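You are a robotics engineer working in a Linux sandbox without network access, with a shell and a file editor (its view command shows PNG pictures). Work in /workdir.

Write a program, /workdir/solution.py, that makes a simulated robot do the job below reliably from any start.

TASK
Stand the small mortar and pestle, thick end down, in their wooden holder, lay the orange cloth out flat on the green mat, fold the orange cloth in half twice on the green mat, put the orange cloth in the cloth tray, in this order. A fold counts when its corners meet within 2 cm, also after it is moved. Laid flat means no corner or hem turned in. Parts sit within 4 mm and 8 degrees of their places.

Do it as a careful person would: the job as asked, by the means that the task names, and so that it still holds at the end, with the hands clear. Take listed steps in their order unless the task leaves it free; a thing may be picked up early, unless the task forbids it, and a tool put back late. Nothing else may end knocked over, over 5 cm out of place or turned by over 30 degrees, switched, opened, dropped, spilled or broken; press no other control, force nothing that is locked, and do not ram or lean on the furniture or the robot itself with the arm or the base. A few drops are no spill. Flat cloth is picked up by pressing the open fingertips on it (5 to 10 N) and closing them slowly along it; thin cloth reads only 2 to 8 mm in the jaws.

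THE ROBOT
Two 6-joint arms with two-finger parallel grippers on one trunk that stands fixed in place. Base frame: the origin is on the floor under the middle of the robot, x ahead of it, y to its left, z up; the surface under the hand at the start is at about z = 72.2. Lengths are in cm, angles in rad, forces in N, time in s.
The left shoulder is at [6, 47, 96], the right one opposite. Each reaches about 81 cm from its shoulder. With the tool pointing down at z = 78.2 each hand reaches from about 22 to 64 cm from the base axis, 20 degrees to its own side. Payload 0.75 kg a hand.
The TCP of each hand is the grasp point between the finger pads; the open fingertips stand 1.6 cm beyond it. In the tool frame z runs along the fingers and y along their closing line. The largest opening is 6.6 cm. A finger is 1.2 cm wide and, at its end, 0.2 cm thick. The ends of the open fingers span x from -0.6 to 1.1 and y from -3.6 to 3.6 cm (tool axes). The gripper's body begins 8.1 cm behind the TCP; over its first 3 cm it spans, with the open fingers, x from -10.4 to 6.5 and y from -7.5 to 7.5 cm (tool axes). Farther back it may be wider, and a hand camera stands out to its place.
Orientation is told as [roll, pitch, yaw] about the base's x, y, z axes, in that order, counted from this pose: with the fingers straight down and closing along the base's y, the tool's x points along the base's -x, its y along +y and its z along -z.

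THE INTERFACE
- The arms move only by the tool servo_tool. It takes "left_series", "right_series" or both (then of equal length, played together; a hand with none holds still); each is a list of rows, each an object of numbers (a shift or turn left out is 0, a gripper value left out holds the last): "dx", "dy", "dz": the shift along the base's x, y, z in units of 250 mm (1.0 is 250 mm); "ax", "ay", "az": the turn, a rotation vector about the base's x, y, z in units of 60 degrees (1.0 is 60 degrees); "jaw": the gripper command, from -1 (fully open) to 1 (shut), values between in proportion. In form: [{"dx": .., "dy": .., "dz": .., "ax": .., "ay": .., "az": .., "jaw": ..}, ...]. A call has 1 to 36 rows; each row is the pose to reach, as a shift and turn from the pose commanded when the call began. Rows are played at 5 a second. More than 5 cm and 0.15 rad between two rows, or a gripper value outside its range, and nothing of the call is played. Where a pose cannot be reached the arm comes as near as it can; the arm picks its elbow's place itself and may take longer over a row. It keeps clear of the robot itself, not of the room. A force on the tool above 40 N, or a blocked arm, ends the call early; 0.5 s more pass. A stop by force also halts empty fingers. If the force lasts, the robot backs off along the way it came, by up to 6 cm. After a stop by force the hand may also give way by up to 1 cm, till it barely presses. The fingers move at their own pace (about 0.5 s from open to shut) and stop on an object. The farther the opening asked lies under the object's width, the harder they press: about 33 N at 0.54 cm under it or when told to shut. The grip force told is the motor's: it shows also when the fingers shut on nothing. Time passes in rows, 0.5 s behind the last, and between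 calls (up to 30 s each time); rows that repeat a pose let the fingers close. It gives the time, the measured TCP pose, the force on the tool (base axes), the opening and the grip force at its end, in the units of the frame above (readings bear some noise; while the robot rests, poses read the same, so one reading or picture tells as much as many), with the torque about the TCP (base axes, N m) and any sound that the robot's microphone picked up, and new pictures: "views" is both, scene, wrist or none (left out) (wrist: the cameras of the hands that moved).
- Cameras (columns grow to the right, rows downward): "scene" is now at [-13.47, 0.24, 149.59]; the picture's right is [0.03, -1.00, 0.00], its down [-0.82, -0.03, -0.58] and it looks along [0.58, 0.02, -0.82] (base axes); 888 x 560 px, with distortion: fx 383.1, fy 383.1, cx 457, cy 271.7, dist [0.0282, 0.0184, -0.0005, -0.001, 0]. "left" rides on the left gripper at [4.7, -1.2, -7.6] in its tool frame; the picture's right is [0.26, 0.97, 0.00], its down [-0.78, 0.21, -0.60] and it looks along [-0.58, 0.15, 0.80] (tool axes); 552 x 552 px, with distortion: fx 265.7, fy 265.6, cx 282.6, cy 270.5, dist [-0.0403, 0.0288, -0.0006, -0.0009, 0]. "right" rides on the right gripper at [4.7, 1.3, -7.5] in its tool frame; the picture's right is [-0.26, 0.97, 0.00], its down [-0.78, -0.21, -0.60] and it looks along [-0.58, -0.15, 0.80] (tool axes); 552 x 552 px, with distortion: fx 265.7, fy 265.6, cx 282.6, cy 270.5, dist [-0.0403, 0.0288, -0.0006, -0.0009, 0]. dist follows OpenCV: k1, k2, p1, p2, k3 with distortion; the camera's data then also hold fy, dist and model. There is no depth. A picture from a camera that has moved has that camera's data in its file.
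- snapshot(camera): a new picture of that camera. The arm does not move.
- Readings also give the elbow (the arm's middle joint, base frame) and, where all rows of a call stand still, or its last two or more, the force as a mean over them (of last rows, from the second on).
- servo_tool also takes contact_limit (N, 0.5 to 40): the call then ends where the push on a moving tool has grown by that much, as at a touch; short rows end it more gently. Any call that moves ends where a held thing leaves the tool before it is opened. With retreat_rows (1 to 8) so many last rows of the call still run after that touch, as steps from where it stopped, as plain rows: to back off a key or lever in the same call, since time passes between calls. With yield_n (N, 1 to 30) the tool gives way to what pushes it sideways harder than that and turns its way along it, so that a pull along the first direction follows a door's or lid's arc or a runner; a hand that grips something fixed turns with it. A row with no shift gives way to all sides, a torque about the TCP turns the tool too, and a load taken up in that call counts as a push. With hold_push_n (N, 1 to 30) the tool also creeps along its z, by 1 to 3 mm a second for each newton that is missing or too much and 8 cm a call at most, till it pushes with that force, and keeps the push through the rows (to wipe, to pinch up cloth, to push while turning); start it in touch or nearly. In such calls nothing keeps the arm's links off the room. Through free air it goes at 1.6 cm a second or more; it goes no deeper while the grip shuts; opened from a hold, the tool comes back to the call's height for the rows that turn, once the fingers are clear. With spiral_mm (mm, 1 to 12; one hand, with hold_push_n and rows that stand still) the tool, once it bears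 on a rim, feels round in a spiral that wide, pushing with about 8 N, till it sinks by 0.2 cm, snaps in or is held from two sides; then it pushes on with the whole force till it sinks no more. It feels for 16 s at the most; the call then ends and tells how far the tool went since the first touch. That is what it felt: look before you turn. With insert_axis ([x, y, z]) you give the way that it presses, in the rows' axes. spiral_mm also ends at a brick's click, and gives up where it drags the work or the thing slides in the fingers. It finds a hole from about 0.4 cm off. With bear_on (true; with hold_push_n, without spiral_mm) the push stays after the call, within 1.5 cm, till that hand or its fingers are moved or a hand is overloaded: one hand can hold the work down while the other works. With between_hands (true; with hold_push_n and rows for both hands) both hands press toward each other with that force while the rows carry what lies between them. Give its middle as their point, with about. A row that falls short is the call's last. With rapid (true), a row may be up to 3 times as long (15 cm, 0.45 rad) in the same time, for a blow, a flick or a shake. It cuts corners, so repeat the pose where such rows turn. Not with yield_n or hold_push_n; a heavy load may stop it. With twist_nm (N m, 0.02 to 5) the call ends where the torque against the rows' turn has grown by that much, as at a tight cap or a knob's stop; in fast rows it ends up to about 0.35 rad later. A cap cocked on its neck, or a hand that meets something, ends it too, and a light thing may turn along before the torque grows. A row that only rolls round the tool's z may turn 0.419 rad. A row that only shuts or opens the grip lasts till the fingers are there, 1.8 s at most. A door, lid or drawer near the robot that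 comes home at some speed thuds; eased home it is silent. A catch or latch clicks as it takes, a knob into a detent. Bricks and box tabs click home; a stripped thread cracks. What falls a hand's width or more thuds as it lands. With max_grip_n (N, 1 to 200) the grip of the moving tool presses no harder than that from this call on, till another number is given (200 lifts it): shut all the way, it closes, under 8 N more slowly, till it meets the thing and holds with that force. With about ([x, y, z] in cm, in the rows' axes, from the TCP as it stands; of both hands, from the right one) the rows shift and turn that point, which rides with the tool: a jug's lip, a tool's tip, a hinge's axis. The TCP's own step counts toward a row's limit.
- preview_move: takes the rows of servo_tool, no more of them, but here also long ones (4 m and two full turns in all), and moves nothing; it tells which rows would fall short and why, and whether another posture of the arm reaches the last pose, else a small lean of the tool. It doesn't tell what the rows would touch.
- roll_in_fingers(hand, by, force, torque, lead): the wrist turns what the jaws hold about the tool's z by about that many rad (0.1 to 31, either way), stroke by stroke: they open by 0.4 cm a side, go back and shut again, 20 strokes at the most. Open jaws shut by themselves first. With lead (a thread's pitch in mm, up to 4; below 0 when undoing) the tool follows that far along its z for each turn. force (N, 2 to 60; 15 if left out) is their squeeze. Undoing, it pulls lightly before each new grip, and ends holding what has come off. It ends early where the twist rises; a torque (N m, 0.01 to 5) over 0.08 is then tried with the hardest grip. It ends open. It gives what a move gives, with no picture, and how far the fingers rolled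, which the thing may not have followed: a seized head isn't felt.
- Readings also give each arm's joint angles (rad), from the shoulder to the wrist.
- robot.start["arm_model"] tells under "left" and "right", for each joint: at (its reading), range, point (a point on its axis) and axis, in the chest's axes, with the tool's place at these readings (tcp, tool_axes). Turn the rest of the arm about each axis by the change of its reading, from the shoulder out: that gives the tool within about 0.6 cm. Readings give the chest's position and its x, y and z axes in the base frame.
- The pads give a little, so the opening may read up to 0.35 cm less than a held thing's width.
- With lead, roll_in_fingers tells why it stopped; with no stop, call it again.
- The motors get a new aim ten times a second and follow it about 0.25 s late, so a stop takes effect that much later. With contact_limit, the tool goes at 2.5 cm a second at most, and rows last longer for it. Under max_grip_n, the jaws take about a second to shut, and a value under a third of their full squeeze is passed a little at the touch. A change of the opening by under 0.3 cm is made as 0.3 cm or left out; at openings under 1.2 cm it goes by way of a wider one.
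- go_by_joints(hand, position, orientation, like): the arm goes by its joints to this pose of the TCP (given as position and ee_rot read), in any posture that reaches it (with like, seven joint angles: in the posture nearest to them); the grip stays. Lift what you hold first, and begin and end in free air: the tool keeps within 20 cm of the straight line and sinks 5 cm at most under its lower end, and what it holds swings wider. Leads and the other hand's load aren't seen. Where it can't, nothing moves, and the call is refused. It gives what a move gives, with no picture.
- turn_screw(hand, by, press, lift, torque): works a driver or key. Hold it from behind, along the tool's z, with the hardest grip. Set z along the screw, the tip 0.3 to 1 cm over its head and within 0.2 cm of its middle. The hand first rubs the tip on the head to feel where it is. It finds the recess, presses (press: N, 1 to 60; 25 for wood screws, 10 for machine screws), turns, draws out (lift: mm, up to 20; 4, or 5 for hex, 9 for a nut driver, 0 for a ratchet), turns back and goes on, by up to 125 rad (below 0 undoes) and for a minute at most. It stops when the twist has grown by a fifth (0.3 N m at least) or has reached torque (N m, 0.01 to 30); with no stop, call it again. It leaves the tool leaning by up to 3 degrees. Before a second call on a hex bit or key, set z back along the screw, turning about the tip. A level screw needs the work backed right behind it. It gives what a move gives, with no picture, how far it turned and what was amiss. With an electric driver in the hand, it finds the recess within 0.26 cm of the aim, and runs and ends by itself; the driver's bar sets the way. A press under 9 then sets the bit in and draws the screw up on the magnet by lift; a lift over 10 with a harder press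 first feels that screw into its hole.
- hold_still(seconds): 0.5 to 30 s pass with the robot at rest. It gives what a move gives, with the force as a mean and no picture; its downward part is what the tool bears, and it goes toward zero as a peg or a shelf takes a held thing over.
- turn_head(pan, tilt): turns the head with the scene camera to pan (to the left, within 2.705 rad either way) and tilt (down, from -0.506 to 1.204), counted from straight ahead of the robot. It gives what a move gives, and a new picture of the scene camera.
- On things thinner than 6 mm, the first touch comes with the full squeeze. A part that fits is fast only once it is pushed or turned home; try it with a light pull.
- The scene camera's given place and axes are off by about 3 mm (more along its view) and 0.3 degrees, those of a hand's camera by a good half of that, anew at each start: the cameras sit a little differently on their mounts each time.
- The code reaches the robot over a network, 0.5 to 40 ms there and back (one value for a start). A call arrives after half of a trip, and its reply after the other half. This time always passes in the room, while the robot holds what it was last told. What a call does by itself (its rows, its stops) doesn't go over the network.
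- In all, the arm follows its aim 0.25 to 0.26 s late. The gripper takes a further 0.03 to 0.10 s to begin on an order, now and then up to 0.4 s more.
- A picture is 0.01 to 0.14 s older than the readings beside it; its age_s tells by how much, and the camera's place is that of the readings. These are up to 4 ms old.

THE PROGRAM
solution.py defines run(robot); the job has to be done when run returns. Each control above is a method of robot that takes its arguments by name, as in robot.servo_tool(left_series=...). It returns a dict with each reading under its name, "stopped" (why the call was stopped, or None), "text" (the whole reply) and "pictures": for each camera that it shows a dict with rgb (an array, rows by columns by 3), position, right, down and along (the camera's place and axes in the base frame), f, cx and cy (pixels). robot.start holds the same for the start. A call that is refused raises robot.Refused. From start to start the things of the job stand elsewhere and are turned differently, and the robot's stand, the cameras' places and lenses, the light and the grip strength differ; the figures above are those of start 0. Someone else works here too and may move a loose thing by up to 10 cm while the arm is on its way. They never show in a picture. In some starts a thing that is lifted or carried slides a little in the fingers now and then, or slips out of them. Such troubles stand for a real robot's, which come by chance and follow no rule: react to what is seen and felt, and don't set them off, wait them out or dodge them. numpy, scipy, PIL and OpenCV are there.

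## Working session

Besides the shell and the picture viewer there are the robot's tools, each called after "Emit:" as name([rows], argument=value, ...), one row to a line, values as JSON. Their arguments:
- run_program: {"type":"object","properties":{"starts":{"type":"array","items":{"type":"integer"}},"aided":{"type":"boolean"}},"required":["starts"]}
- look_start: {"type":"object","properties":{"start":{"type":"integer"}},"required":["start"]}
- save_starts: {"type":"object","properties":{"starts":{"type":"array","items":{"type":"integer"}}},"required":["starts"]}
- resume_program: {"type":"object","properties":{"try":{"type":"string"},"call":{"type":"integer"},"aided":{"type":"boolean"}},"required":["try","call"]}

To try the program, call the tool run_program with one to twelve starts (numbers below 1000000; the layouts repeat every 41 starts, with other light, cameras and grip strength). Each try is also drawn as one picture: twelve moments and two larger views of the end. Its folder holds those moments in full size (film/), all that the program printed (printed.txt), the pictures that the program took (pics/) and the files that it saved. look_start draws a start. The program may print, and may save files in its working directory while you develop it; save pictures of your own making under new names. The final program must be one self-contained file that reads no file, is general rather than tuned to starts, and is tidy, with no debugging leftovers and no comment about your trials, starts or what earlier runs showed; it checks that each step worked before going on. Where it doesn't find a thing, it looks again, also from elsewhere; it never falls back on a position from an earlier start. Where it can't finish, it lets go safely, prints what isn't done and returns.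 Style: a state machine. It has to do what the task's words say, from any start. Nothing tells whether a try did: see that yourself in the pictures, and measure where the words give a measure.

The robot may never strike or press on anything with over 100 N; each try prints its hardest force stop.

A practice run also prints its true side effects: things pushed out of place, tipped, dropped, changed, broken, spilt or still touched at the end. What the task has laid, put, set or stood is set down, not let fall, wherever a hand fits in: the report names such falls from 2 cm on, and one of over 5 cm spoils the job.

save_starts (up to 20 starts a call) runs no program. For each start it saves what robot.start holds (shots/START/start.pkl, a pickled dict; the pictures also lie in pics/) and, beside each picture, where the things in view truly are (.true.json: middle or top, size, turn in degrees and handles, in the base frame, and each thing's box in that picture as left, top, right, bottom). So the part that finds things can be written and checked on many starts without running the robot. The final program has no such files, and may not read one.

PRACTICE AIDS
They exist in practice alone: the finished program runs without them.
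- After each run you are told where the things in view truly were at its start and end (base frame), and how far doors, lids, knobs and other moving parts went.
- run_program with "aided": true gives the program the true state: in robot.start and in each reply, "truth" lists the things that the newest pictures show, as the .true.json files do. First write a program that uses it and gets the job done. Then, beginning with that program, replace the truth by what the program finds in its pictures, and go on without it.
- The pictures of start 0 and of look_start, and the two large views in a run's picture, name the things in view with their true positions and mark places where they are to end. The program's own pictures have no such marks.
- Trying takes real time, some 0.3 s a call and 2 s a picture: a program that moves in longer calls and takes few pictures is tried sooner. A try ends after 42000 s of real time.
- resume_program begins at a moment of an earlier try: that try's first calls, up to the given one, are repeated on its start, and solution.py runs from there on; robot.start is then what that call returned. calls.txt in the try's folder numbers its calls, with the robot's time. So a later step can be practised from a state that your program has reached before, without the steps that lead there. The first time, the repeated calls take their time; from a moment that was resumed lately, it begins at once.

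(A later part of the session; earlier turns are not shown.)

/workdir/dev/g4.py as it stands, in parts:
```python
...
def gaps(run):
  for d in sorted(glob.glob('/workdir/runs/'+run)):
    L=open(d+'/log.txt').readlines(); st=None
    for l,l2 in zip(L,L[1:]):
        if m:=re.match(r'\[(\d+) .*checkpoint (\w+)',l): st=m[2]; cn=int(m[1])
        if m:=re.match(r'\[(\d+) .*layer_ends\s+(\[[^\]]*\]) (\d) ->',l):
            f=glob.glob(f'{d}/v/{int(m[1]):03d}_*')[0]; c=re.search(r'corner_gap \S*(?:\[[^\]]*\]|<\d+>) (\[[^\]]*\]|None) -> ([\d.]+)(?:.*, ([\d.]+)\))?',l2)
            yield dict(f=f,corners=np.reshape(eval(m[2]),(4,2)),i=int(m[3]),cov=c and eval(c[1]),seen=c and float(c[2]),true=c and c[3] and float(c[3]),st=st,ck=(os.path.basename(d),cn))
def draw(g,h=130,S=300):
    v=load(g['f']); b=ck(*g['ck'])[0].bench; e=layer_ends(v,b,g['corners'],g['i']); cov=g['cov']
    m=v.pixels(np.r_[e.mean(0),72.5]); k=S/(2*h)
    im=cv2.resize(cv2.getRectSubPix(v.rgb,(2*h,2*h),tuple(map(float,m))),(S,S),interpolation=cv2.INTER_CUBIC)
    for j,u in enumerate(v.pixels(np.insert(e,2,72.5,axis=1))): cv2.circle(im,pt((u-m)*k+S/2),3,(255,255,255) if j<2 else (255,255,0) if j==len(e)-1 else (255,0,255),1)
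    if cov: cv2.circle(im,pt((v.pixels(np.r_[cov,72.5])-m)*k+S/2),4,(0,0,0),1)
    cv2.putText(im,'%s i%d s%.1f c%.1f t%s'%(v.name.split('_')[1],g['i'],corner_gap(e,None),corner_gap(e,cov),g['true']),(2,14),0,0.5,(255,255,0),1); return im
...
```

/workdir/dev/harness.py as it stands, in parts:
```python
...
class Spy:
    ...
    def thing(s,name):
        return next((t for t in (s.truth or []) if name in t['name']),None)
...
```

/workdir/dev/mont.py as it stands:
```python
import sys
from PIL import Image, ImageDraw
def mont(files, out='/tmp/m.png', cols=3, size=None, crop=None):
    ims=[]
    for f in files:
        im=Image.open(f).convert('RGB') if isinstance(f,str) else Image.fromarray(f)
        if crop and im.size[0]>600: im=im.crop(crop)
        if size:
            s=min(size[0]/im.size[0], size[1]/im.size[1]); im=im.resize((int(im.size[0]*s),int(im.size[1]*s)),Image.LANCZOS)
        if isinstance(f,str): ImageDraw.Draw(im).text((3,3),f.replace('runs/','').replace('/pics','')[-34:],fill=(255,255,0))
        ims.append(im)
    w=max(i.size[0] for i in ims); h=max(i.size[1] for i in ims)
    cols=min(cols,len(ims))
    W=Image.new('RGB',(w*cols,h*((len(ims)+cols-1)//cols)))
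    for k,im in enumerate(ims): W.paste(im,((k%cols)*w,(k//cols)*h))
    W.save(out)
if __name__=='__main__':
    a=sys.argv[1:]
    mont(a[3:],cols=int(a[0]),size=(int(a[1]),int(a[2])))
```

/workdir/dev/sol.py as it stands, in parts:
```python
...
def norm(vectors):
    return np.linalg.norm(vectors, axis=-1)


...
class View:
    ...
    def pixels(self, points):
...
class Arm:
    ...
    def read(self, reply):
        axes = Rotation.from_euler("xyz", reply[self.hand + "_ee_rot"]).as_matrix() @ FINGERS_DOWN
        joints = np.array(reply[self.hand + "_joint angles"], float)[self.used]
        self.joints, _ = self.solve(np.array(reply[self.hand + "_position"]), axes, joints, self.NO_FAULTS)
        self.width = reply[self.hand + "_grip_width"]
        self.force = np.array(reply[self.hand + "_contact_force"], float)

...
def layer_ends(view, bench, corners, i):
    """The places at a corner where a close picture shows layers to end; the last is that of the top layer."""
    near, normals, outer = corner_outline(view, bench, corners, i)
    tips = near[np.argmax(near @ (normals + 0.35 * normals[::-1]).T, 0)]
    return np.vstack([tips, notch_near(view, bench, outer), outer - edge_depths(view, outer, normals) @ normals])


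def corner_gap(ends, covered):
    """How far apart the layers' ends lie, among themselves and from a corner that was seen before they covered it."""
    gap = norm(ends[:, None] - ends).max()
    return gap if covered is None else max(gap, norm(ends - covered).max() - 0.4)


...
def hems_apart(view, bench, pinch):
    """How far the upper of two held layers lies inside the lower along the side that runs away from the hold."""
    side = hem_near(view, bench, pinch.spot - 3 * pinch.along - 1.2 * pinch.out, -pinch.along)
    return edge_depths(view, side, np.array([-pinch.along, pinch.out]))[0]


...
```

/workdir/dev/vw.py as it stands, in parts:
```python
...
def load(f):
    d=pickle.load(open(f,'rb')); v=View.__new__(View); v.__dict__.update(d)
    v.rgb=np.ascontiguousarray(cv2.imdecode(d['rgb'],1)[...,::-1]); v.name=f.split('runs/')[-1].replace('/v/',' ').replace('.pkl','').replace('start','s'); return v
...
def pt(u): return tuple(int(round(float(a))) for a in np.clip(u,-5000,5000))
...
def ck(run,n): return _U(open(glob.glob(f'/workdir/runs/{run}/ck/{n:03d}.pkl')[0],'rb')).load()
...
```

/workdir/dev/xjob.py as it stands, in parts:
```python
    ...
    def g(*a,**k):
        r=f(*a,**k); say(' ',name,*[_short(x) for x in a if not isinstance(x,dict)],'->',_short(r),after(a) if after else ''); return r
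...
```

```bash
cd /workdir && cat src/60_handle.py
```

```text
# ---------------------------------------------------------------- handling the cloth

LAYER = 0.2
BITE = 2.6
OVERHANG = 0.9
DEEP_OVERHANG = 2.4
PINCH_FORCE = 5.0
SLIDE_FORCE = 3.0
PRESS_DRIFT = 0.3
HEM_SLACK = 0.35
NEAR_HEM_X = 27.2
NEAR_END_X = 30.0


class Pinch:
    """A hold on a hem by a tip: one fingertip presses the cloth, and its hem climbs the other as they close."""

    GAP = 0.7
    DRAWN_TO = 2.0

    def __init__(self, hand, tip, along, out, layers, inset):
        self.hand, self.tip, self.along, self.out = hand, tip, along, out
        self.layers, self.bite, self.overhang = layers, BITE, OVERHANG
        self.hem = tip + along * inset
        self.lean, self.facing = 0.0, 1

    @property
    def opening(self):
        return self.bite + self.GAP

    @property
    def spot(self):
        """Where the fingers meet."""
        return self.hem + self.out * (self.GAP - self.DRAWN_TO)

    def posed(self, xy, z, tilt, angle=0.0):
        """The hand's pose with the hem turned by an angle and the fingers tilted toward the way out."""
        usual = -0.8 * SIDE[self.hand]
        yaw = usual + wrap(bearing(self.facing * self.along) - usual)
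        return pose(xy, z, yaw + angle, turned(self.lean * self.along + tilt * self.out, angle))

    def closing(self, opening):
        """The pose in which one fingertip is on the table and the other on the pressed cloth."""
        tilt = (0.15 * self.layers - 0.05) / max(opening, 1.5)
        middle = self.spot + self.out * min(opening / 2, self.DRAWN_TO - opening / 2)
        return self.posed(middle, MAT_Z + LAYER + 0.4 * self.lean, -tilt)

    def as_ramp(self, xy, height, opening=FULL_OPENING):
        """The pose in which the outer fingertip is in a place and its finger slopes, with the inner one above."""
        middle = self.posed(xy, MAT_Z + height, -0.55)
        across = tool_axes(middle)[:, 1]
        middle[:3] += across * np.sign(across[2]) * opening / 2
        return middle

    def lifted(self, inward, height):
        return self.posed(self.spot - inward * self.out, MAT_Z + height, 0.0)

    def fits(self, rig, bench, most_lean=0.5, spare=0.5):
        """Leans the hand along the hem till it reaches and has room; tells whether that worked."""
        arm = rig.arms[self.hand]
        least_lean = self.lean if self.lean > 0.1 else -most_lean
        for self.lean in sorted(np.arange(least_lean, most_lean, 0.04), key=lambda lean: abs(lean - self.lean)):
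            poses = [raised(self.closing(opening), -0.3) for opening in (self.opening, self.DRAWN_TO, 0.0)]
            if all(bench.has_room(each, self.opening, spare=spare - 0.5)
                   and arm.can_take(shifted(each, spare * arm.outward(each))) for each in poses):
                return True
        return False

    def aim(self, view, bench):
        """Moves the pinch to where a close picture shows its tip and hem."""
        tip = tip_near(view, bench, self.tip)
        if tip is not None:
            self.tip, self.hem = tip, self.hem + tip - self.tip
        self.hem = hem_near(view, bench, self.hem, self.out)


def inset_at(angle):
    """How far from a tip of this angle the inner fingertip is still on the cloth."""
    return 1.2 + BITE / np.tan(np.clip(angle, 0.8, np.pi / 2))


def squaring(pair):
    """The turn that brings two pinches abreast of each other."""
    return -bearing(left_of(pair[0].along))


def side_pinches(rig, bench, ends, layers, insets):
    """Pinches at both ends of a side that runs counter-clockwise round the cloth, left hand's first, or None."""
    way = unit(ends[1] - ends[0])
    for lean, *facings in product((0.05, 0.2, 0.28, 0.36, 0.45), (1, -1), (1, -1)):
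        for hands in [HANDS] * int(way[1] < 0.2) + [HANDS[::-1]] * int(way[1] > -0.2):
            pair = sorted((Pinch(hand, tip, along, -left_of(way), layers, inset)
                           for hand, tip, along, inset in zip(hands, ends, (way, -way), insets)),
                          key=lambda pinch: pinch.hand)
            for pinch, facing in zip(pair, facings):
                pinch.facing, pinch.lean = facing, lean
            if all(abs(pinch.closing(0.0)[3] + squaring(pair)) < 2 and pinch.fits(rig, bench) for pinch in pair) \
                    and hands_apart([pinch.closing(0.0) for pinch in pair]):
                return pair
    return None


def astride(rig, bench, hands, places, way, z, ignoring=("cloth",)):
    """A hand and its pose at the first place, with level fingertips that close along a way and suit all places."""
    for lean, hand, half in product(sorted(0.05 * np.arange(-13, 14), key=abs), hands, (0, np.pi)):
        usual = -0.8 * SIDE[hand]
        yaw = usual + wrap(wrap(bearing(left_of(way)) - usual, np.pi) + half)
        poses = [pose(xy, z + 0.4 * abs(lean), yaw, lean * left_of(way)) for xy in places]
        if all(bench.has_room(each, FULL_OPENING, ignoring) and rig.arms[hand].can_take(each + pose((0, 0), -0.5, 0, tilt * way))
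               for each in poses for tilt in (0.0, 0.08)):
            return hand, poses[0]
    return None, None


def touch_down(rig, starts, opening):
    """Brings the fingertips down on the cloth."""
    far = any(norm((rig.arms[hand].goal - start)[:3]) > 9 for hand, start in starts.items())
    travel(rig, {hand: [backed_off(start, 10)] * far + [raised(start, 3.5)] for hand, start in starts.items()},
           openings=dict.fromkeys(starts, opening))
    rig.move({hand: raised(start, 0.1) for hand, start in starts.items()}, speed=6, touching=True)


def work_fingers(rig, posing, openings, force):
    """Takes pressed fingertips through a series of openings; posing gives each hand's pose for an opening."""
    end = openings[-1]
    openings = np.pad(openings, (3, 2), "edge")
    tracks = {}
    for hand, pose_at in posing.items():
        aims = rig.arms[hand].commands([pose_at(each) for each in np.r_[openings[1:], end]], pressing=True)
        tracks[hand] = [(*aim, each) for aim, each in zip(aims, openings)]
    if rig.play(tracks, hold_push_n=force):
        rig.grip(dict.fromkeys(posing, end), steps=1 + int(end))
    for hand, pose_at in posing.items():
        rig.arms[hand].goal = pose_at(end)


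def hover_over(rig, bench, pinches):
    """Brings the open hands above their pinches and aims these from there."""
    hovers = {pinch.hand: backed_off(pinch.closing(pinch.opening), 7) for pinch in pinches}
    travel(rig, {hand: [raised(hover, np.clip(rig.arms[hand].goal[2] - hover[2], 0, 5)), hover]
                 for hand, hover in hovers.items()}, openings=dict.fromkeys(hovers, FULL_OPENING))
    for pinch in pinches:
        pinch.aim(rig.look(pinch.hand), bench)


def take_hems(rig, bench, pinches):
    """Pinches hems and lifts them a little; a hand that comes up empty tries again with a larger bite."""
    for _ in range(4):
        hover_over(rig, bench, pinches)
        for pinch in pinches:
            if not pinch.fits(rig, bench, 0.7, spare=0.0):
                raise Trouble("there is no room to take the cloth")
        opening = pinches[0].opening
        touch_down(rig, {pinch.hand: pinch.closing(opening) for pinch in pinches}, opening)
        work_fingers(rig, {pinch.hand: pinch.closing for pinch in pinches}, np.linspace(opening, 0, 9), PINCH_FORCE)
        for pinch in pinches:
            drift = (rig.arms[pinch.hand].measured()[:2] - pinch.spot) @ pinch.along
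            pinch.hem = pinch.hem + (max(drift, 0.0) + HEM_SLACK) * pinch.along
        for _ in range(3):
            if not rig.move(reachable(rig, {pinch.hand: raised(pinch.closing(0.0), 2.5) for pinch in pinches}), speed=8):
                break
        pinches = [pinch for pinch in pinches if not holds(rig, pinch.hand)]
        if not pinches:
            return
        for pinch in pinches:
            pinch.bite += 0.35
    raise Trouble("the fingers do not get hold of the cloth")


def take_pleat(rig, bench, outline):
    """Pinches the cloth up wherever the open fingertips find room on it, in the tray too."""
    places = places_inside(outline, 2.0, 2.0)
    places = places[np.abs(bench.gap("tray", places)) > 5]
    for xy, way in product(places[np.argsort(-depth_inside(outline, places))[:12]], CIRCLE[:60:15]):
        hand, start = astride(rig, bench, HANDS, [xy], way, bench.floor(xy) + 2 * LAYER, ("cloth", "tray"))
        if hand:
            touch_down(rig, {hand: start}, FULL_OPENING)
            work_fingers(rig, {hand: lambda opening: start}, np.linspace(FULL_OPENING, 0, 12), PINCH_FORCE)
            return carry(rig, {hand: raised(start, 8)}, speed=8)
    raise Trouble("no part of the cloth is within reach")


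def gauge_holds(rig, bench, pinches, corners, usual_overhangs):
    """Draws the cloth taut, to feel how far apart its hem lets the hands go and to see how much they have gathered."""
    taut = {pinch.hand: shifted(pinch.lifted(-1.8, 1.6), -1.3 * pinch.along) for pinch in pinches}
    rig.move(reachable(rig, taut), speed=4, touching=True)
    outline = cloth_outline(rig.look("scene"), bench)
    if outline is None:
        raise Trouble("the far hem is not in sight")
    far_corners, lengths = rectangle_of(outline)[[2, 1]], side_lengths(corners)[[2, 0]]
    for pinch, far, length, usual in zip(pinches, far_corners, lengths, usual_overhangs):
        fingers = rig.arms[pinch.hand].measured()[:2]
        gauged = np.clip(length - (fingers - far) @ pinch.out - 0.5, 0.5, 4.0)
        pinch.overhang = usual + 0.4 * (gauged - usual)
        shift = ((fingers - pinch.spot) @ pinch.along + HEM_SLACK) * pinch.along
        pinch.tip, pinch.hem = pinch.tip + shift, pinch.hem + shift


def iron(rig, bench, planted, way, layers):
    """Holds the cloth down with one fingertip while the other smooths its top layer along a way, if there is room."""
    first = 1.3
    hands = sorted(HANDS, key=lambda hand: -SIDE[hand] * planted[1])
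    hand, start = astride(rig, bench, hands, planted + np.outer((first, FULL_OPENING), way) / 2, way, MAT_Z + layers * LAYER)

    def posed(opening):
        return shifted(start, way * (opening - first) / 2, way * 0.1 * layers / max(opening, 2.0))

    if hand:
        withdraw(rig, [OTHER[hand]])
        touch_down(rig, {hand: posed(first)}, first)
        work_fingers(rig, {hand: posed}, np.linspace(first, FULL_OPENING, 10), SLIDE_FORCE)
        travel(rig, {hand: raised(rig.arms[hand].goal, 3.5)})


def press_tip(rig, bench, tip, out):
    """Presses the top layer's tip down on the folded cloth with the shut fingers, coming from inside."""
    hand, down = astride(rig, bench, HANDS, [tip - 0.5 * out], out, MAT_Z + 4 * LAYER)
    if hand:
        withdraw(rig, [OTHER[hand]])
        travel(rig, {hand: down + pose(-out, 4)}, openings={hand: 0.0})
        rig.move({hand: [down + pose(-out, 1.5), raised(down, 0.1)]}, speed=4, touching=True)
        rig.grip({hand: 0.0}, steps=6, hold_push_n=SLIDE_FORCE)
        travel(rig, {hand: raised(down, 4)}, speed=6)


def carry(rig, paths, speed=14.0):
    """Moves hands that hold the cloth, and makes sure that they still do."""
    paths = reachable(rig, paths)
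    for _ in range(3):
        stopped = rig.move(paths, speed=speed)
        if not all(holds(rig, hand) for hand in paths):
            raise Trouble("the cloth slipped out of the fingers")
        if not stopped:
            return
        hand = next(iter(paths))
        nearest = np.argmin(norm(np.array(paths[hand])[:, :3] - rig.arms[hand].goal[:3]))
        paths = {hand: path[nearest:] for hand, path in paths.items()}
    raise Trouble(stopped)


def take_both_layers(rig, bench, corners):
    """Takes the near end of the once folded cloth by both corners, and returns the pinches.

    The right hand lifts the closed corner till the hems are taut, and the left slips a finger under both of them.
    """
    ahead = forward_of(corners)
    opened = Pinch("left", corners[3], -left_of(ahead), -ahead, 2, 3.6)
    closed = Pinch("right", corners[0], left_of(ahead), -ahead, 2, 1.5)
    opened.lean, closed.lean, closed.facing = 0.25, 0.26, -1
    take_hems(rig, bench, [closed])
    closed.lean = 0.45
    carry(rig, {"right": closed.lifted(0.5, 2.8)}, speed=8)
    hover_over(rig, bench, [opened])
    tip = opened.tip
    drawn = ((tip - closed.tip) @ opened.along + side_lengths(corners)[3]) * opened.along
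    for height in np.arange(4.6, 12.6, 0.85):
        carry(rig, {"right": closed.lifted(0.7 * height - 1, height)}, speed=8)
        tip = tip_near(rig.look("left"), bench, tip)
        if tip is None:
            raise Trouble("the open corner is not in sight")
        if (tip - opened.tip) @ opened.along > 1.05:
            break
    beside = tip + opened.along * 0.31 * ((rig.arms["right"].goal[:2] - tip) @ opened.along)
    before, under = beside - ahead, beside + ahead * ((opened.hem - beside) @ ahead + DEEP_OVERHANG)
    opened.tip, opened.hem, opened.overhang = opened.tip - drawn, opened.hem - drawn, DEEP_OVERHANG
    travel(rig, {"left": [opened.as_ramp(before - opened.along, 5), opened.as_ramp(before, 2.5),
                          opened.as_ramp(before, 0.6)]}, speed=8)
    travel(rig, {"left": opened.as_ramp(under, 0.6)}, speed=5)
    carry(rig, {"right": [closed.lifted(1.5, 4.5), closed.lifted(1.0, 2.5)]}, speed=8)
    travel(rig, {"left": opened.as_ramp(opened.hem + (DEEP_OVERHANG + 0.3) * ahead, 0.6)}, speed=5)
    rig.move({"left": opened.as_ramp(opened.hem + DEEP_OVERHANG * ahead, 0.8, 0.0)}, openings={"left": 0.0}, least_time=2)
    rig.grip({"left": 0.0}, steps=2)
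    gauge_holds(rig, bench, (opened, closed), corners, (2.1, 1.0))
    if hems_apart(rig.look("left"), bench, opened) > 1.35:
        raise Trouble("the layers of the cloth slid apart")
    carry(rig, {pinch.hand: pinch.lifted(5.0, 10.0 - pinch.overhang) for pinch in (opened, closed)}, speed=8)
    if left_behind(rig.look("left"), opened):
        raise Trouble("one layer of the cloth was left behind")
    return opened, closed


def hems_apart(view, bench, pinch):
    """How far the upper of two held layers lies inside the lower along the side that runs away from the hold."""
    side = hem_near(view, bench, pinch.spot - 3 * pinch.along - 1.2 * pinch.out, -pinch.along)
    return edge_depths(view, side, np.array([-pinch.along, pinch.out]))[0]


def left_behind(view, pinch):
    """Whether cloth still lies where a lifted hem has been."""
    places = pinch.hem + np.mgrid[-3:0:0.2, -3:4:0.2].reshape(2, -1).T @ [pinch.out, pinch.along]
    return np.sum(sample(warmth(view), view.pixels(np.insert(places, 2, MAT_Z, axis=-1))) > 0.3) > 15


def drop_hems(rig, hands, way):
    """Opens the fingers just above the table and strokes the upright hems over, so that they fall flat."""
    starts = {hand: rig.arms[hand].goal for hand in hands}
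    rig.move(reachable(rig, {hand: shifted(start, 0.5 * way) for hand, start in starts.items()}),
             openings=dict.fromkeys(hands, 1.6))
    rig.move(reachable(rig, {hand: shifted(start, (BITE + 1.4) * way, 0.1 * way) for hand, start in starts.items()}),
             speed=6)


def slip_out(rig, way):
    """Lifts the upper of the tilted fingers and draws the lower from under the hems, which sink flat."""
    starts = {hand: arm.goal for hand, arm in rig.arms.items()}
    travel(rig, {hand: start + pose(-0.55 * way, 0.55) for hand, start in starts.items()},
           openings=dict.fromkeys(HANDS, 1.6), least_time=0.6)
    travel(rig, {hand: start + pose(3 * way, 1.8) for hand, start in starts.items()}, speed=5)


def laying_curve(run, drop):
    """Ways gone and heights left along which a hanging cloth comes down stretched."""
    shares = np.linspace(0, 1, 9)
    return zip(run * shares, drop * (1 - shares ** 1.25) ** 0.8)


def slide(rig, bench, outline, middle, goal, angle):
    """Slides the cloth under two fingertips so that its middle comes to the goal, turned by an angle."""
    spots = places_inside(outline, 2.6, 0.7) - middle
    furthest = bench.mat[0] + MAT_HALF[0] + 1 - norm(outline - middle).max()
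    detour = min(0.0, furthest - (middle[0] + goal[0]) / 2) * min(1.0, abs(angle)) * AHEAD
    shares = np.linspace(0, 1, 7)
    middles = middle + np.outer(shares, goal - middle) + np.outer(np.sin(np.pi * shares), detour)

    def path_of(hand, lean, skew):
        arm = rig.arms[hand]
        way = SIDE[hand] * heading(np.pi / 2 - angle / 2 + skew) + 0.5 * unit(goal - middle) * AHEAD * (abs(angle) < 0.2)
        for spot in spots[np.argsort(0.1 * norm(spots) - spots @ way)]:
            places = np.array([at + turned(spot, share * angle) for at, share in zip(middles, shares)])
            if norm(places - arm.shoulder[:2]).max() < 67 and places[:, 0].min() > DECK_X + 5:
                path = [arm.within_reach(pose(xy, MAT_Z + 2 * LAYER, yaw, lean * arm.outward(xy)))
                        for xy, yaw in zip(places, (shares - 0.5) * angle - 0.8 * SIDE[hand])]
                if all(bench.has_room(each, 0.0) for each in path):
                    return path
        return None

    for lean, skew in product((0.3, 0.55, 0.8), (0.0, 0.9, -0.9)):
        paths = {hand: path_of(hand, lean, skew) for hand in HANDS}
        if all(paths.values()) and all(map(hands_apart, zip(*paths.values()))):
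            break
    else:
        raise Trouble("the hands cannot slide the cloth from where it lies")
    shut = dict.fromkeys(HANDS, 0.0)
    touch_down(rig, {hand: path[0] for hand, path in paths.items()}, 0.0)
    rig.grip(shut, steps=2, hold_push_n=SLIDE_FORCE)
    taut = {hand: [shifted(each, -PRESS_DRIFT * rig.arms[hand].outward(each)) for each in path[1:]]
            for hand, path in paths.items()}
    rig.move(taut, speed=8, touching=True, hold_push_n=SLIDE_FORCE)
    withdraw(rig)


def twirl(rig, bench, middle, goal, angle):
    """Slides the folded cloth to the goal under the right hand's open fingertips, and turns it there."""
    arm = rig.arms["right"]
    yaw, z = bearing(arm.outward(middle)), bench.floor(middle) + 3 * LAYER
    path = reachable(rig, {"right": [pose(middle, z, yaw), pose(goal, z, yaw + 0.2 * angle), pose(goal, z, yaw + angle)]})
    touch_down(rig, {"right": path["right"][0]}, FULL_OPENING)
    rig.grip({"right": FULL_OPENING}, steps=2, hold_push_n=SLIDE_FORCE)
    rig.move(path, speed=8, touching=True, hold_push_n=SLIDE_FORCE)
```

```bash
cd /workdir && cat dev/g5.py dev/g4.py dev/e43.py dev/vw.py
```

```text
from g4 import *
G=list(gaps(sys.argv[1])); R=[]
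for a,b_ in zip(G,G[1:]):
    if a['st']=='check_packet' and a['seen'] is None:
        b=ck(*a['ck'])[0].bench; v1,v2=load(a['f']),load(b_['f'])
        e1,e2=(layer_ends(v,b,a['corners'],2) for v in (v1,v2)); T=np.array(thing(v2,'orange cloth')['own_corners']); T1=np.array(thing(v1,'orange cloth')['own_corners'])
        R.append((norm(T[:,None]-T).max(),norm(T[:,None,:2]-T[:,:2]).max(),np.ptp(T[:,2]),np.ptp(T1[:,2]),corner_gap(e1,None),corner_gap(e2,None),norm(e2-b_['cov']).max()-0.4 if b_['cov'] else 0,v2.name[5:-5]))
R.sort()
print('true plan dz dz0 | s1 s2 cov')
for a,c in zip(R[::2],R[1::2]+[R[-1]]): print('%.1f %.1f %.1f %.1f | %.1f %.1f %.1f %-9s'%a,'    ','%.1f %.1f %.1f %.1f | %.1f %.1f %.1f %s'%c)
from vw import *
import re
def gaps(run):
  for d in sorted(glob.glob('/workdir/runs/'+run)):
    L=open(d+'/log.txt').readlines(); st=None
    for l,l2 in zip(L,L[1:]):
        if m:=re.match(r'\[(\d+) .*checkpoint (\w+)',l): st=m[2]; cn=int(m[1])
        if m:=re.match(r'\[(\d+) .*layer_ends\s+(\[[^\]]*\]) (\d) ->',l):
            f=glob.glob(f'{d}/v/{int(m[1]):03d}_*')[0]; c=re.search(r'corner_gap \S*(?:\[[^\]]*\]|<\d+>) (\[[^\]]*\]|None) -> ([\d.]+)(?:.*, ([\d.]+)\))?',l2)
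            yield dict(f=f,corners=np.reshape(eval(m[2]),(4,2)),i=int(m[3]),cov=c and eval(c[1]),seen=c and float(c[2]),true=c and c[3] and float(c[3]),st=st,ck=(os.path.basename(d),cn))
def draw(g,h=130,S=300):
    v=load(g['f']); b=ck(*g['ck'])[0].bench; e=layer_ends(v,b,g['corners'],g['i']); cov=g['cov']
    m=v.pixels(np.r_[e.mean(0),72.5]); k=S/(2*h)
    im=cv2.resize(cv2.getRectSubPix(v.rgb,(2*h,2*h),tuple(map(float,m))),(S,S),interpolation=cv2.INTER_CUBIC)
    for j,u in enumerate(v.pixels(np.insert(e,2,72.5,axis=1))): cv2.circle(im,pt((u-m)*k+S/2),3,(255,255,255) if j<2 else (255,255,0) if j==len(e)-1 else (255,0,255),1)
    if cov: cv2.circle(im,pt((v.pixels(np.r_[cov,72.5])-m)*k+S/2),4,(0,0,0),1)
    cv2.putText(im,'%s i%d s%.1f c%.1f t%s'%(v.name.split('_')[1],g['i'],corner_gap(e,None),corner_gap(e,cov),g['true']),(2,14),0,0.5,(255,255,0),1); return im
if __name__=='__main__':
    mont([draw(g) for g in gaps(sys.argv[1]) if g['seen'] and eval(sys.argv[2],{},g)][:24],cols=6,size=(300,300))
DEV_STATES=999; DEV_REAL=7200
def main(robot):
    job=Job(robot); job.work(); say('NOTDONE',job.not_done())
    for _ in range(3):
        if _tm.time()-SPY.t0<DEV_REAL-1800 and job.in_tray:
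            job.refolds=0; job.start_over(np.zeros(2)); state=job.judge_cloth
            while state and len(job.troubles)<20: state=job.step(state)
import sys,pickle,glob,os
sys.path.insert(0,'/workdir/dev')
from sol import *
import sol
from mont import mont
np.set_printoptions(precision=2, suppress=True, linewidth=200)
def load(f):
    d=pickle.load(open(f,'rb')); v=View.__new__(View); v.__dict__.update(d)
    v.rgb=np.ascontiguousarray(cv2.imdecode(d['rgb'],1)[...,::-1]); v.name=f.split('runs/')[-1].replace('/v/',' ').replace('.pkl','').replace('start','s'); return v
def views(run,pat='*'): return [load(f) for f in sorted(glob.glob(f'/workdir/runs/{run}/v/{pat}.pkl'))]
def thing(v,name): return next((t for t in (v.truth or []) if name in t['name']),None)
def pt(u): return tuple(int(round(float(a))) for a in np.clip(u,-5000,5000))
def shown(v,im=None,mark=True):
    im=v.rgb.copy() if im is None else im
    t=thing(v,'orange cloth')
    if t and mark:
        for i,u in enumerate(v.pixels(t['own_corners'])): cv2.circle(im,pt(u),2 if v.tool is None else 4,[(255,0,0),(0,0,255),(255,255,255),(255,0,255)][i],1)
    if v.tool is None:
        c=v.pixels([40,0,84]); r=v.focal[0]*0.42
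        im=cv2.getRectSubPix(im,(int(2*r),int(2*r)),tuple(map(float,c))); im=cv2.resize(im,(552,552),interpolation=cv2.INTER_CUBIC)
    cv2.putText(im,v.name,(4,540),0,0.7,(255,255,0),2); return im
class _U(pickle.Unpickler):
    def persistent_load(s,k): return None if k in('SPY','NOTHING') else getattr(sol,k)
def ck(run,n): return _U(open(glob.glob(f'/workdir/runs/{run}/ck/{n:03d}.pkl')[0],'rb')).load()
if __name__=='__main__':
    cols,size=int(sys.argv[1]),int(sys.argv[2])
    vs=[v for a in sys.argv[3:] for v in views(*a.split(':'))]
    mont([shown(v) for v in vs],cols=cols,size=(size,size))
```

```bash
cd /workdir/dev && cat > g6.py <<'E'
from g4 import *
G=list(gaps(sys.argv[1])); ims=[]
def dr(g):
    im=draw(g); v=load(g['f']); b=ck(*g['ck'])[0].bench; e=layer_ends(v,b,g['corners'],g['i']); m=v.pixels(np.r_[e.mean(0),72.5]); k=300/260
    T=np.array(thing(v,'orange cloth')['own_corners']); T=T[np.argsort(T[:,2])]
    for j,u in enumerate(v.pixels(T)): cv2.putText(im,str(j+1),pt((u-m)*k+150+(-4,4)),0,0.45,(0,0,255),1)
    return im,T
for a,b_ in zip(G,G[1:]):
    if a['st']=='check_packet' and a['seen'] is None:
        b=ck(*a['ck'])[0].bench; v2=load(b_['f']); e2=layer_ends(v2,b,a['corners'],2); T=np.array(thing(v2,'orange cloth')['own_corners'])
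        if norm(T[:,None]-T).max()>2.0 and corner_gap(e2,b_['cov'])<2.0:
            (i1,_),(i2,T)=dr(a),dr(b_); ims+=[i1,i2]; print(v2.name,(T-T[0]).round(1).tolist())
mont(ims,cols=4,size=(400,400))
E
python3 g6.py '101*'
```

```text
101_s232 828_left [[0.0, 0.0, 0.0], [0.5, -0.5, 0.0], [0.4, -2.0, 0.0], [-0.5, 0.0, 0.6]]
101_s233 387_left [[0.0, 0.0, 0.0], [-1.6, 2.1, 0.0], [-0.2, 1.7, 0.0], [-0.7, 0.9, 0.1]]
101_s233 636_left [[0.0, 0.0, 0.0], [-0.3, 1.3, 0.0], [-0.5, 0.7, 0.1], [-1.4, 1.9, 0.4]]
101_s246 1729_left [[0.0, 0.0, 0.0], [0.3, -0.7, 0.2], [-0.4, 0.9, 0.4], [-1.1, 0.8, 1.2]]
101_s248 868_left [[0.0, 0.0, 0.0], [-1.9, -0.3, 0.0], [-2.3, 0.0, 0.1], [-1.0, 0.6, 0.2]]
101_s248 1117_left [[0.0, 0.0, 0.0], [0.9, -1.8, 0.2], [-0.4, 0.0, 0.5], [0.4, -0.9, 0.7]]
```

View /tmp/m.png

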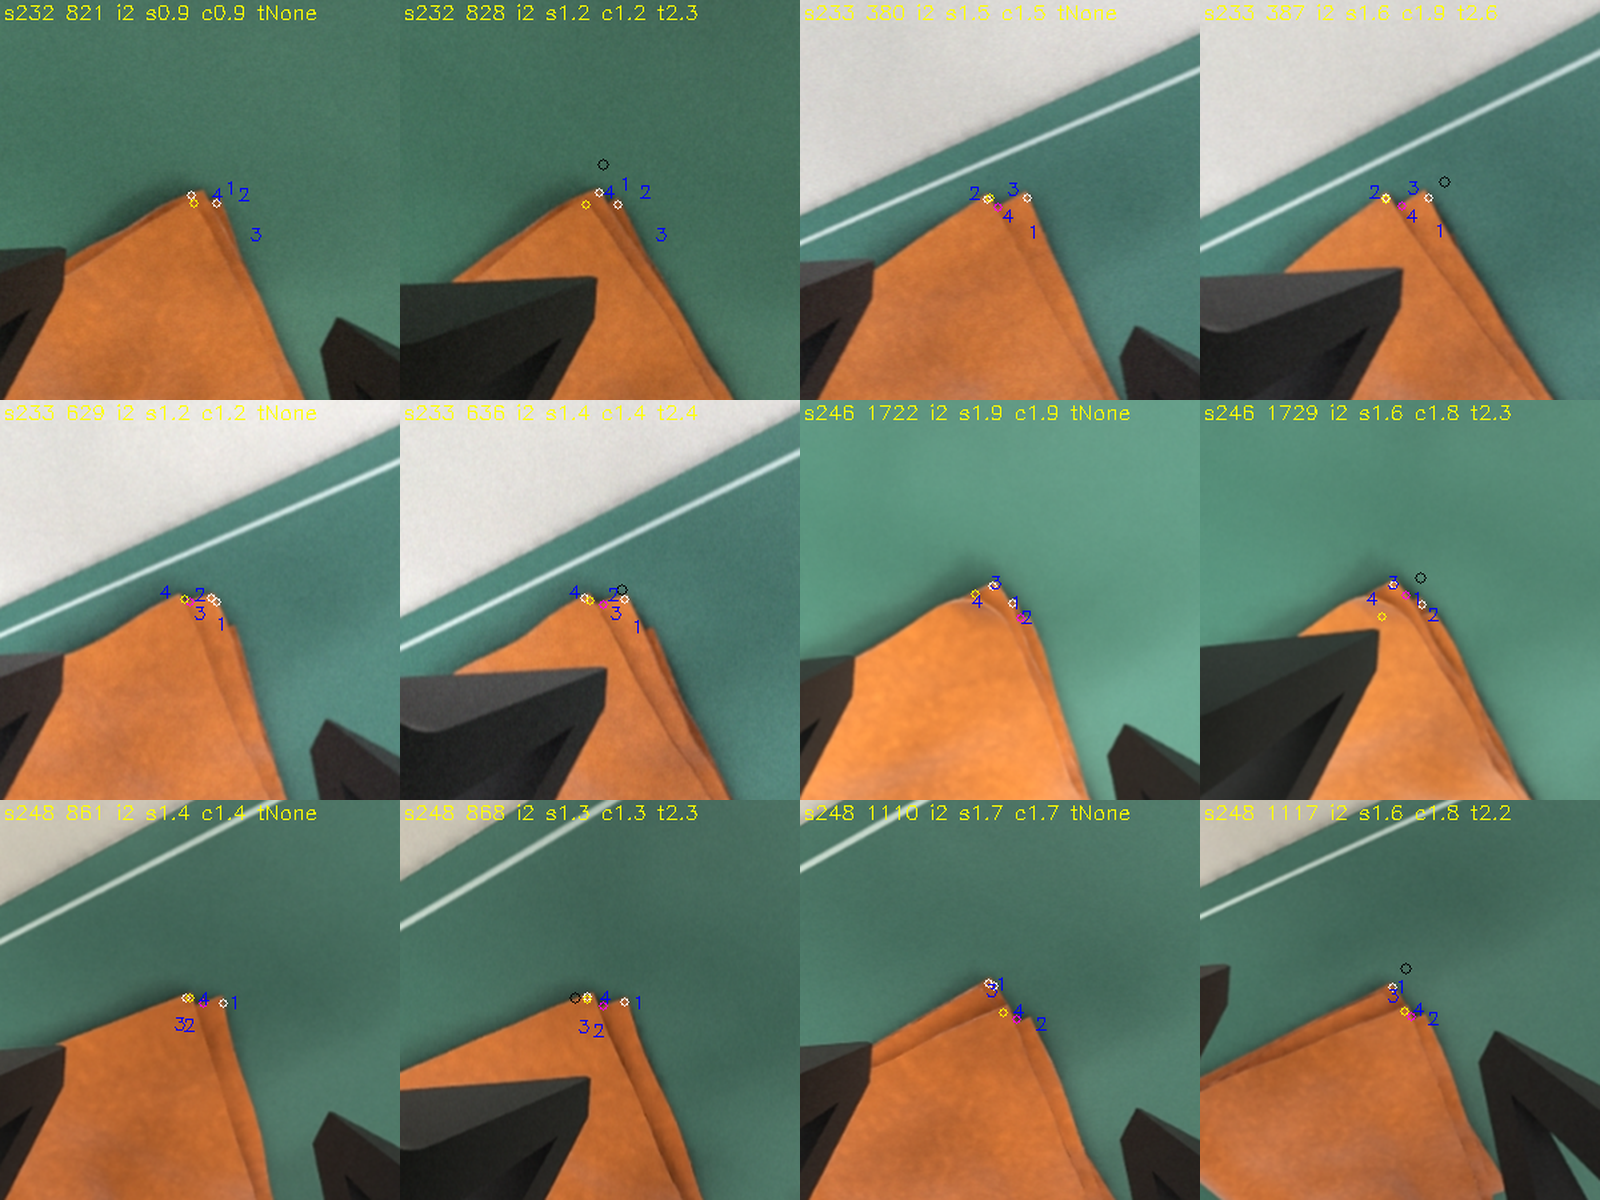

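```bash
cd /workdir/dev && cat > g7.py <<'E'
from g4 import *
def packets(run):
  G=list(gaps(run))
  for k,(a,b_) in enumerate(zip(G,G[1:])):
    if a['st']=='check_packet' and a['seen'] is None:
        b=ck(*a['ck'])[0].bench; v1,v2=load(a['f']),load(b_['f'])
        S=G[k-2:k]; assert all(s['st']=='check_strip' for s in S)
        T=np.array(thing(v2,'orange cloth')['own_corners'])
        L=open(os.path.dirname(a['f'])+'/../log.txt').read(); n=int(os.path.basename(a['f']).split('_')[0])
        ha=[float(m[2]) for m in re.finditer(r'\[(\d+) .*hems_apart.*-> ([\d.]+)',L) if int(m[1])<n]
        yield dict(b=b,v1=v1,v2=v2,corners=a['corners'],cov=b_['cov'],S=S,T=T,true=norm(T[:,None]-T).max(),ha=ha[-1] if ha else -1,nxt=G[k+2:k+4])
if __name__=='__main__':
  R=[]
  for p in packets(sys.argv[1]):
    e1,e2=(layer_ends(v,p['b'],p['corners'],2) for v in (p['v1'],p['v2']))
    R.append((p['true'],corner_gap(e1,None),corner_gap(e2,None),corner_gap(e2,p['cov']),p['S'][0]['seen'],p['S'][0]['true'],p['S'][1]['seen'],p['S'][1]['true'],p['ha'],p['v2'].name[5:-5]))
  R.sort(); print('true | s1 s2 c | strip2 seen/true strip1 seen/true | hems')
  for a,c in zip(R[::2],R[1::2]+[R[-1]]): print('%.1f | %.1f %.1f %.1f | %.1f/%.1f %.1f/%.1f | %.1f %-9s'%a,'    ','%.1f | %.1f %.1f %.1f | %.1f/%.1f %.1f/%.1f | %.1f %s'%c)
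E
python3 g7.py '101*'; python3 - <<'E'
import sys; sys.path.insert(0,'/workdir/dev')
from g4 import *
G=[g for r in ('098*','101*') for g in gaps(r) if g['st']=='check_strip']
from itertools import groupby
M=[(max(g['seen'] for g in gs),max(g['true'] for g in gs)) for gs in ([*x] for _,x in groupby(G,key=lambda g:g['ck']))]
M=np.array(M); print(len(M),[(t,(M[:,0]<t).mean().round(2)) for t in (0.8,1,1.1,1.2,1.3,1.4,1.55,1.8)])
E
```

```text
true | s1 s2 c | strip2 seen/true strip1 seen/true | hems
0.5 | 0.4 0.5 0.5 | 0.7/1.0 0.7/1.0 | 0.5 251 720        0.8 | 0.8 0.9 0.9 | 0.7/0.9 0.2/0.9 | 0.6 251 1272
0.9 | 0.8 1.2 1.2 | 0.6/1.1 1.2/1.1 | 0.8 230 1791       0.9 | 0.7 0.8 1.0 | 0.5/0.8 0.9/0.8 | 0.9 251 988
0.9 | 0.6 0.8 0.8 | 0.6/0.8 1.1/0.8 | 0.4 229 343        0.9 | 0.9 0.8 0.8 | 0.7/1.1 0.7/1.1 | 0.8 232 635
0.9 | 1.1 0.9 1.6 | 1.4/1.2 0.8/1.2 | 0.8 250 1404       1.0 | 0.3 0.4 0.5 | 1.0/1.5 0.6/1.5 | 0.0 232 363
1.0 | 0.7 0.8 0.8 | 0.9/1.1 0.8/1.1 | 0.3 231 539        1.0 | 1.0 1.0 1.0 | 0.8/0.7 0.8/0.7 | 0.8 250 344
1.1 | 0.6 1.1 1.1 | 0.7/1.3 0.7/1.3 | 0.5 247 1495       1.1 | 0.7 1.2 1.3 | 1.8/2.0 0.7/2.0 | 1.2 233 1573
1.2 | 1.2 1.2 1.2 | 0.9/0.4 0.7/0.4 | 1.1 246 776        1.2 | 1.1 1.2 1.6 | 1.1/0.5 0.8/0.5 | 0.9 229 1306
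1.2 | 0.4 0.3 0.8 | 1.1/1.2 1.3/1.2 | 0.9 231 1021       1.3 | 0.5 1.0 1.0 | 0.8/0.9 1.3/0.9 | 0.7 230 1508
1.3 | 0.5 0.9 0.9 | 0.6/0.8 0.4/0.8 | 0.0 232 1317       1.4 | 0.4 0.5 0.9 | 0.7/1.4 0.9/1.4 | 0.3 230 617
1.4 | 1.2 1.5 1.9 | 1.3/1.4 1.5/1.4 | 1.3 230 1659       1.5 | 1.3 1.7 1.7 | 0.4/1.2 1.4/1.2 | 0.0 233 1179
1.5 | 1.6 1.6 1.6 | 1.4/1.6 1.4/1.6 | 0.4 250 758        1.5 | 0.2 0.4 0.7 | 1.1/0.6 1.0/0.6 | 0.8 251 566
1.5 | 1.2 1.3 1.3 | 0.8/1.3 1.5/1.3 | 0.9 234 346        1.5 | 1.5 1.5 1.5 | 1.4/1.4 1.2/1.4 | 0.8 229 1474
1.5 | 0.3 0.7 0.7 | 0.8/1.4 0.6/1.4 | 0.3 230 906        1.6 | 1.4 1.5 1.5 | 1.2/0.9 1.2/0.9 | 0.9 233 930
1.7 | 1.1 1.5 1.5 | 1.2/0.6 1.3/0.6 | 1.2 247 903        1.7 | 0.8 1.2 1.2 | 0.8/0.4 1.4/0.4 | 1.0 231 1530
1.7 | 1.4 1.6 1.6 | 1.2/1.5 0.8/1.5 | 1.0 248 1737       1.7 | 1.3 1.8 1.8 | 1.4/1.1 1.0/1.1 | 1.4 249 1225
1.8 | 1.5 2.0 2.6 | 1.1/1.0 1.2/1.0 | 0.5 250 990        1.8 | 1.1 1.2 1.2 | 1.2/1.8 1.4/1.8 | 0.9 230 339
1.9 | 1.7 1.8 1.8 | 0.9/1.1 0.9/1.1 | 0.9 251 1137       1.9 | 1.2 1.6 1.6 | 1.1/1.2 0.6/1.2 | 0.0 229 648
1.9 | 1.8 1.7 1.7 | 1.0/1.2 0.7/1.2 | 0.7 229 1619       2.0 | 2.0 2.0 2.5 | 1.4/1.1 1.3/1.1 | 0.9 248 699
2.0 | 2.1 2.3 2.4 | 0.6/0.5 1.2/0.5 | 0.4 250 1770       2.2 | 1.7 1.6 1.8 | 1.7/1.4 0.6/1.4 | 1.3 248 1117
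2.3 | 0.9 1.2 1.2 | 1.2/1.6 0.8/1.6 | 0.0 232 828        2.3 | 1.9 1.6 1.8 | 0.8/1.2 1.0/1.2 | 0.2 246 1729
2.3 | 1.4 1.3 1.3 | 0.8/0.8 0.9/0.8 | 1.2 248 868        2.4 | 1.2 1.4 1.4 | 0.9/1.5 1.6/1.5 | 0.6 233 636
2.4 | 2.1 1.9 2.5 | 0.9/1.2 1.2/1.2 | 0.8 250 1251       2.5 | 2.5 2.4 2.4 | 0.9/0.8 0.5/0.8 | 0.3 232 1187
2.6 | 1.5 1.6 1.9 | 0.8/1.2 1.4/1.2 | 0.0 233 387        2.9 | 2.5 2.7 2.7 | 1.0/1.0 1.0/1.0 | 1.1 247 1719
3.3 | 3.5 3.6 3.6 | 0.8/0.4 0.8/0.4 | 0.3 248 1553       3.3 | 3.5 3.6 3.6 | 0.8/0.4 0.8/0.4 | 0.3 248 1553
98 [(0.8, np.float64(0.07)), (1, np.float64(0.19)), (1.1, np.float64(0.3)), (1.2, np.float64(0.35)), (1.3, np.float64(0.46)), (1.4, np.float64(0.52)), (1.55, np.float64(0.62)), (1.8, np.float64(0.73))]
```

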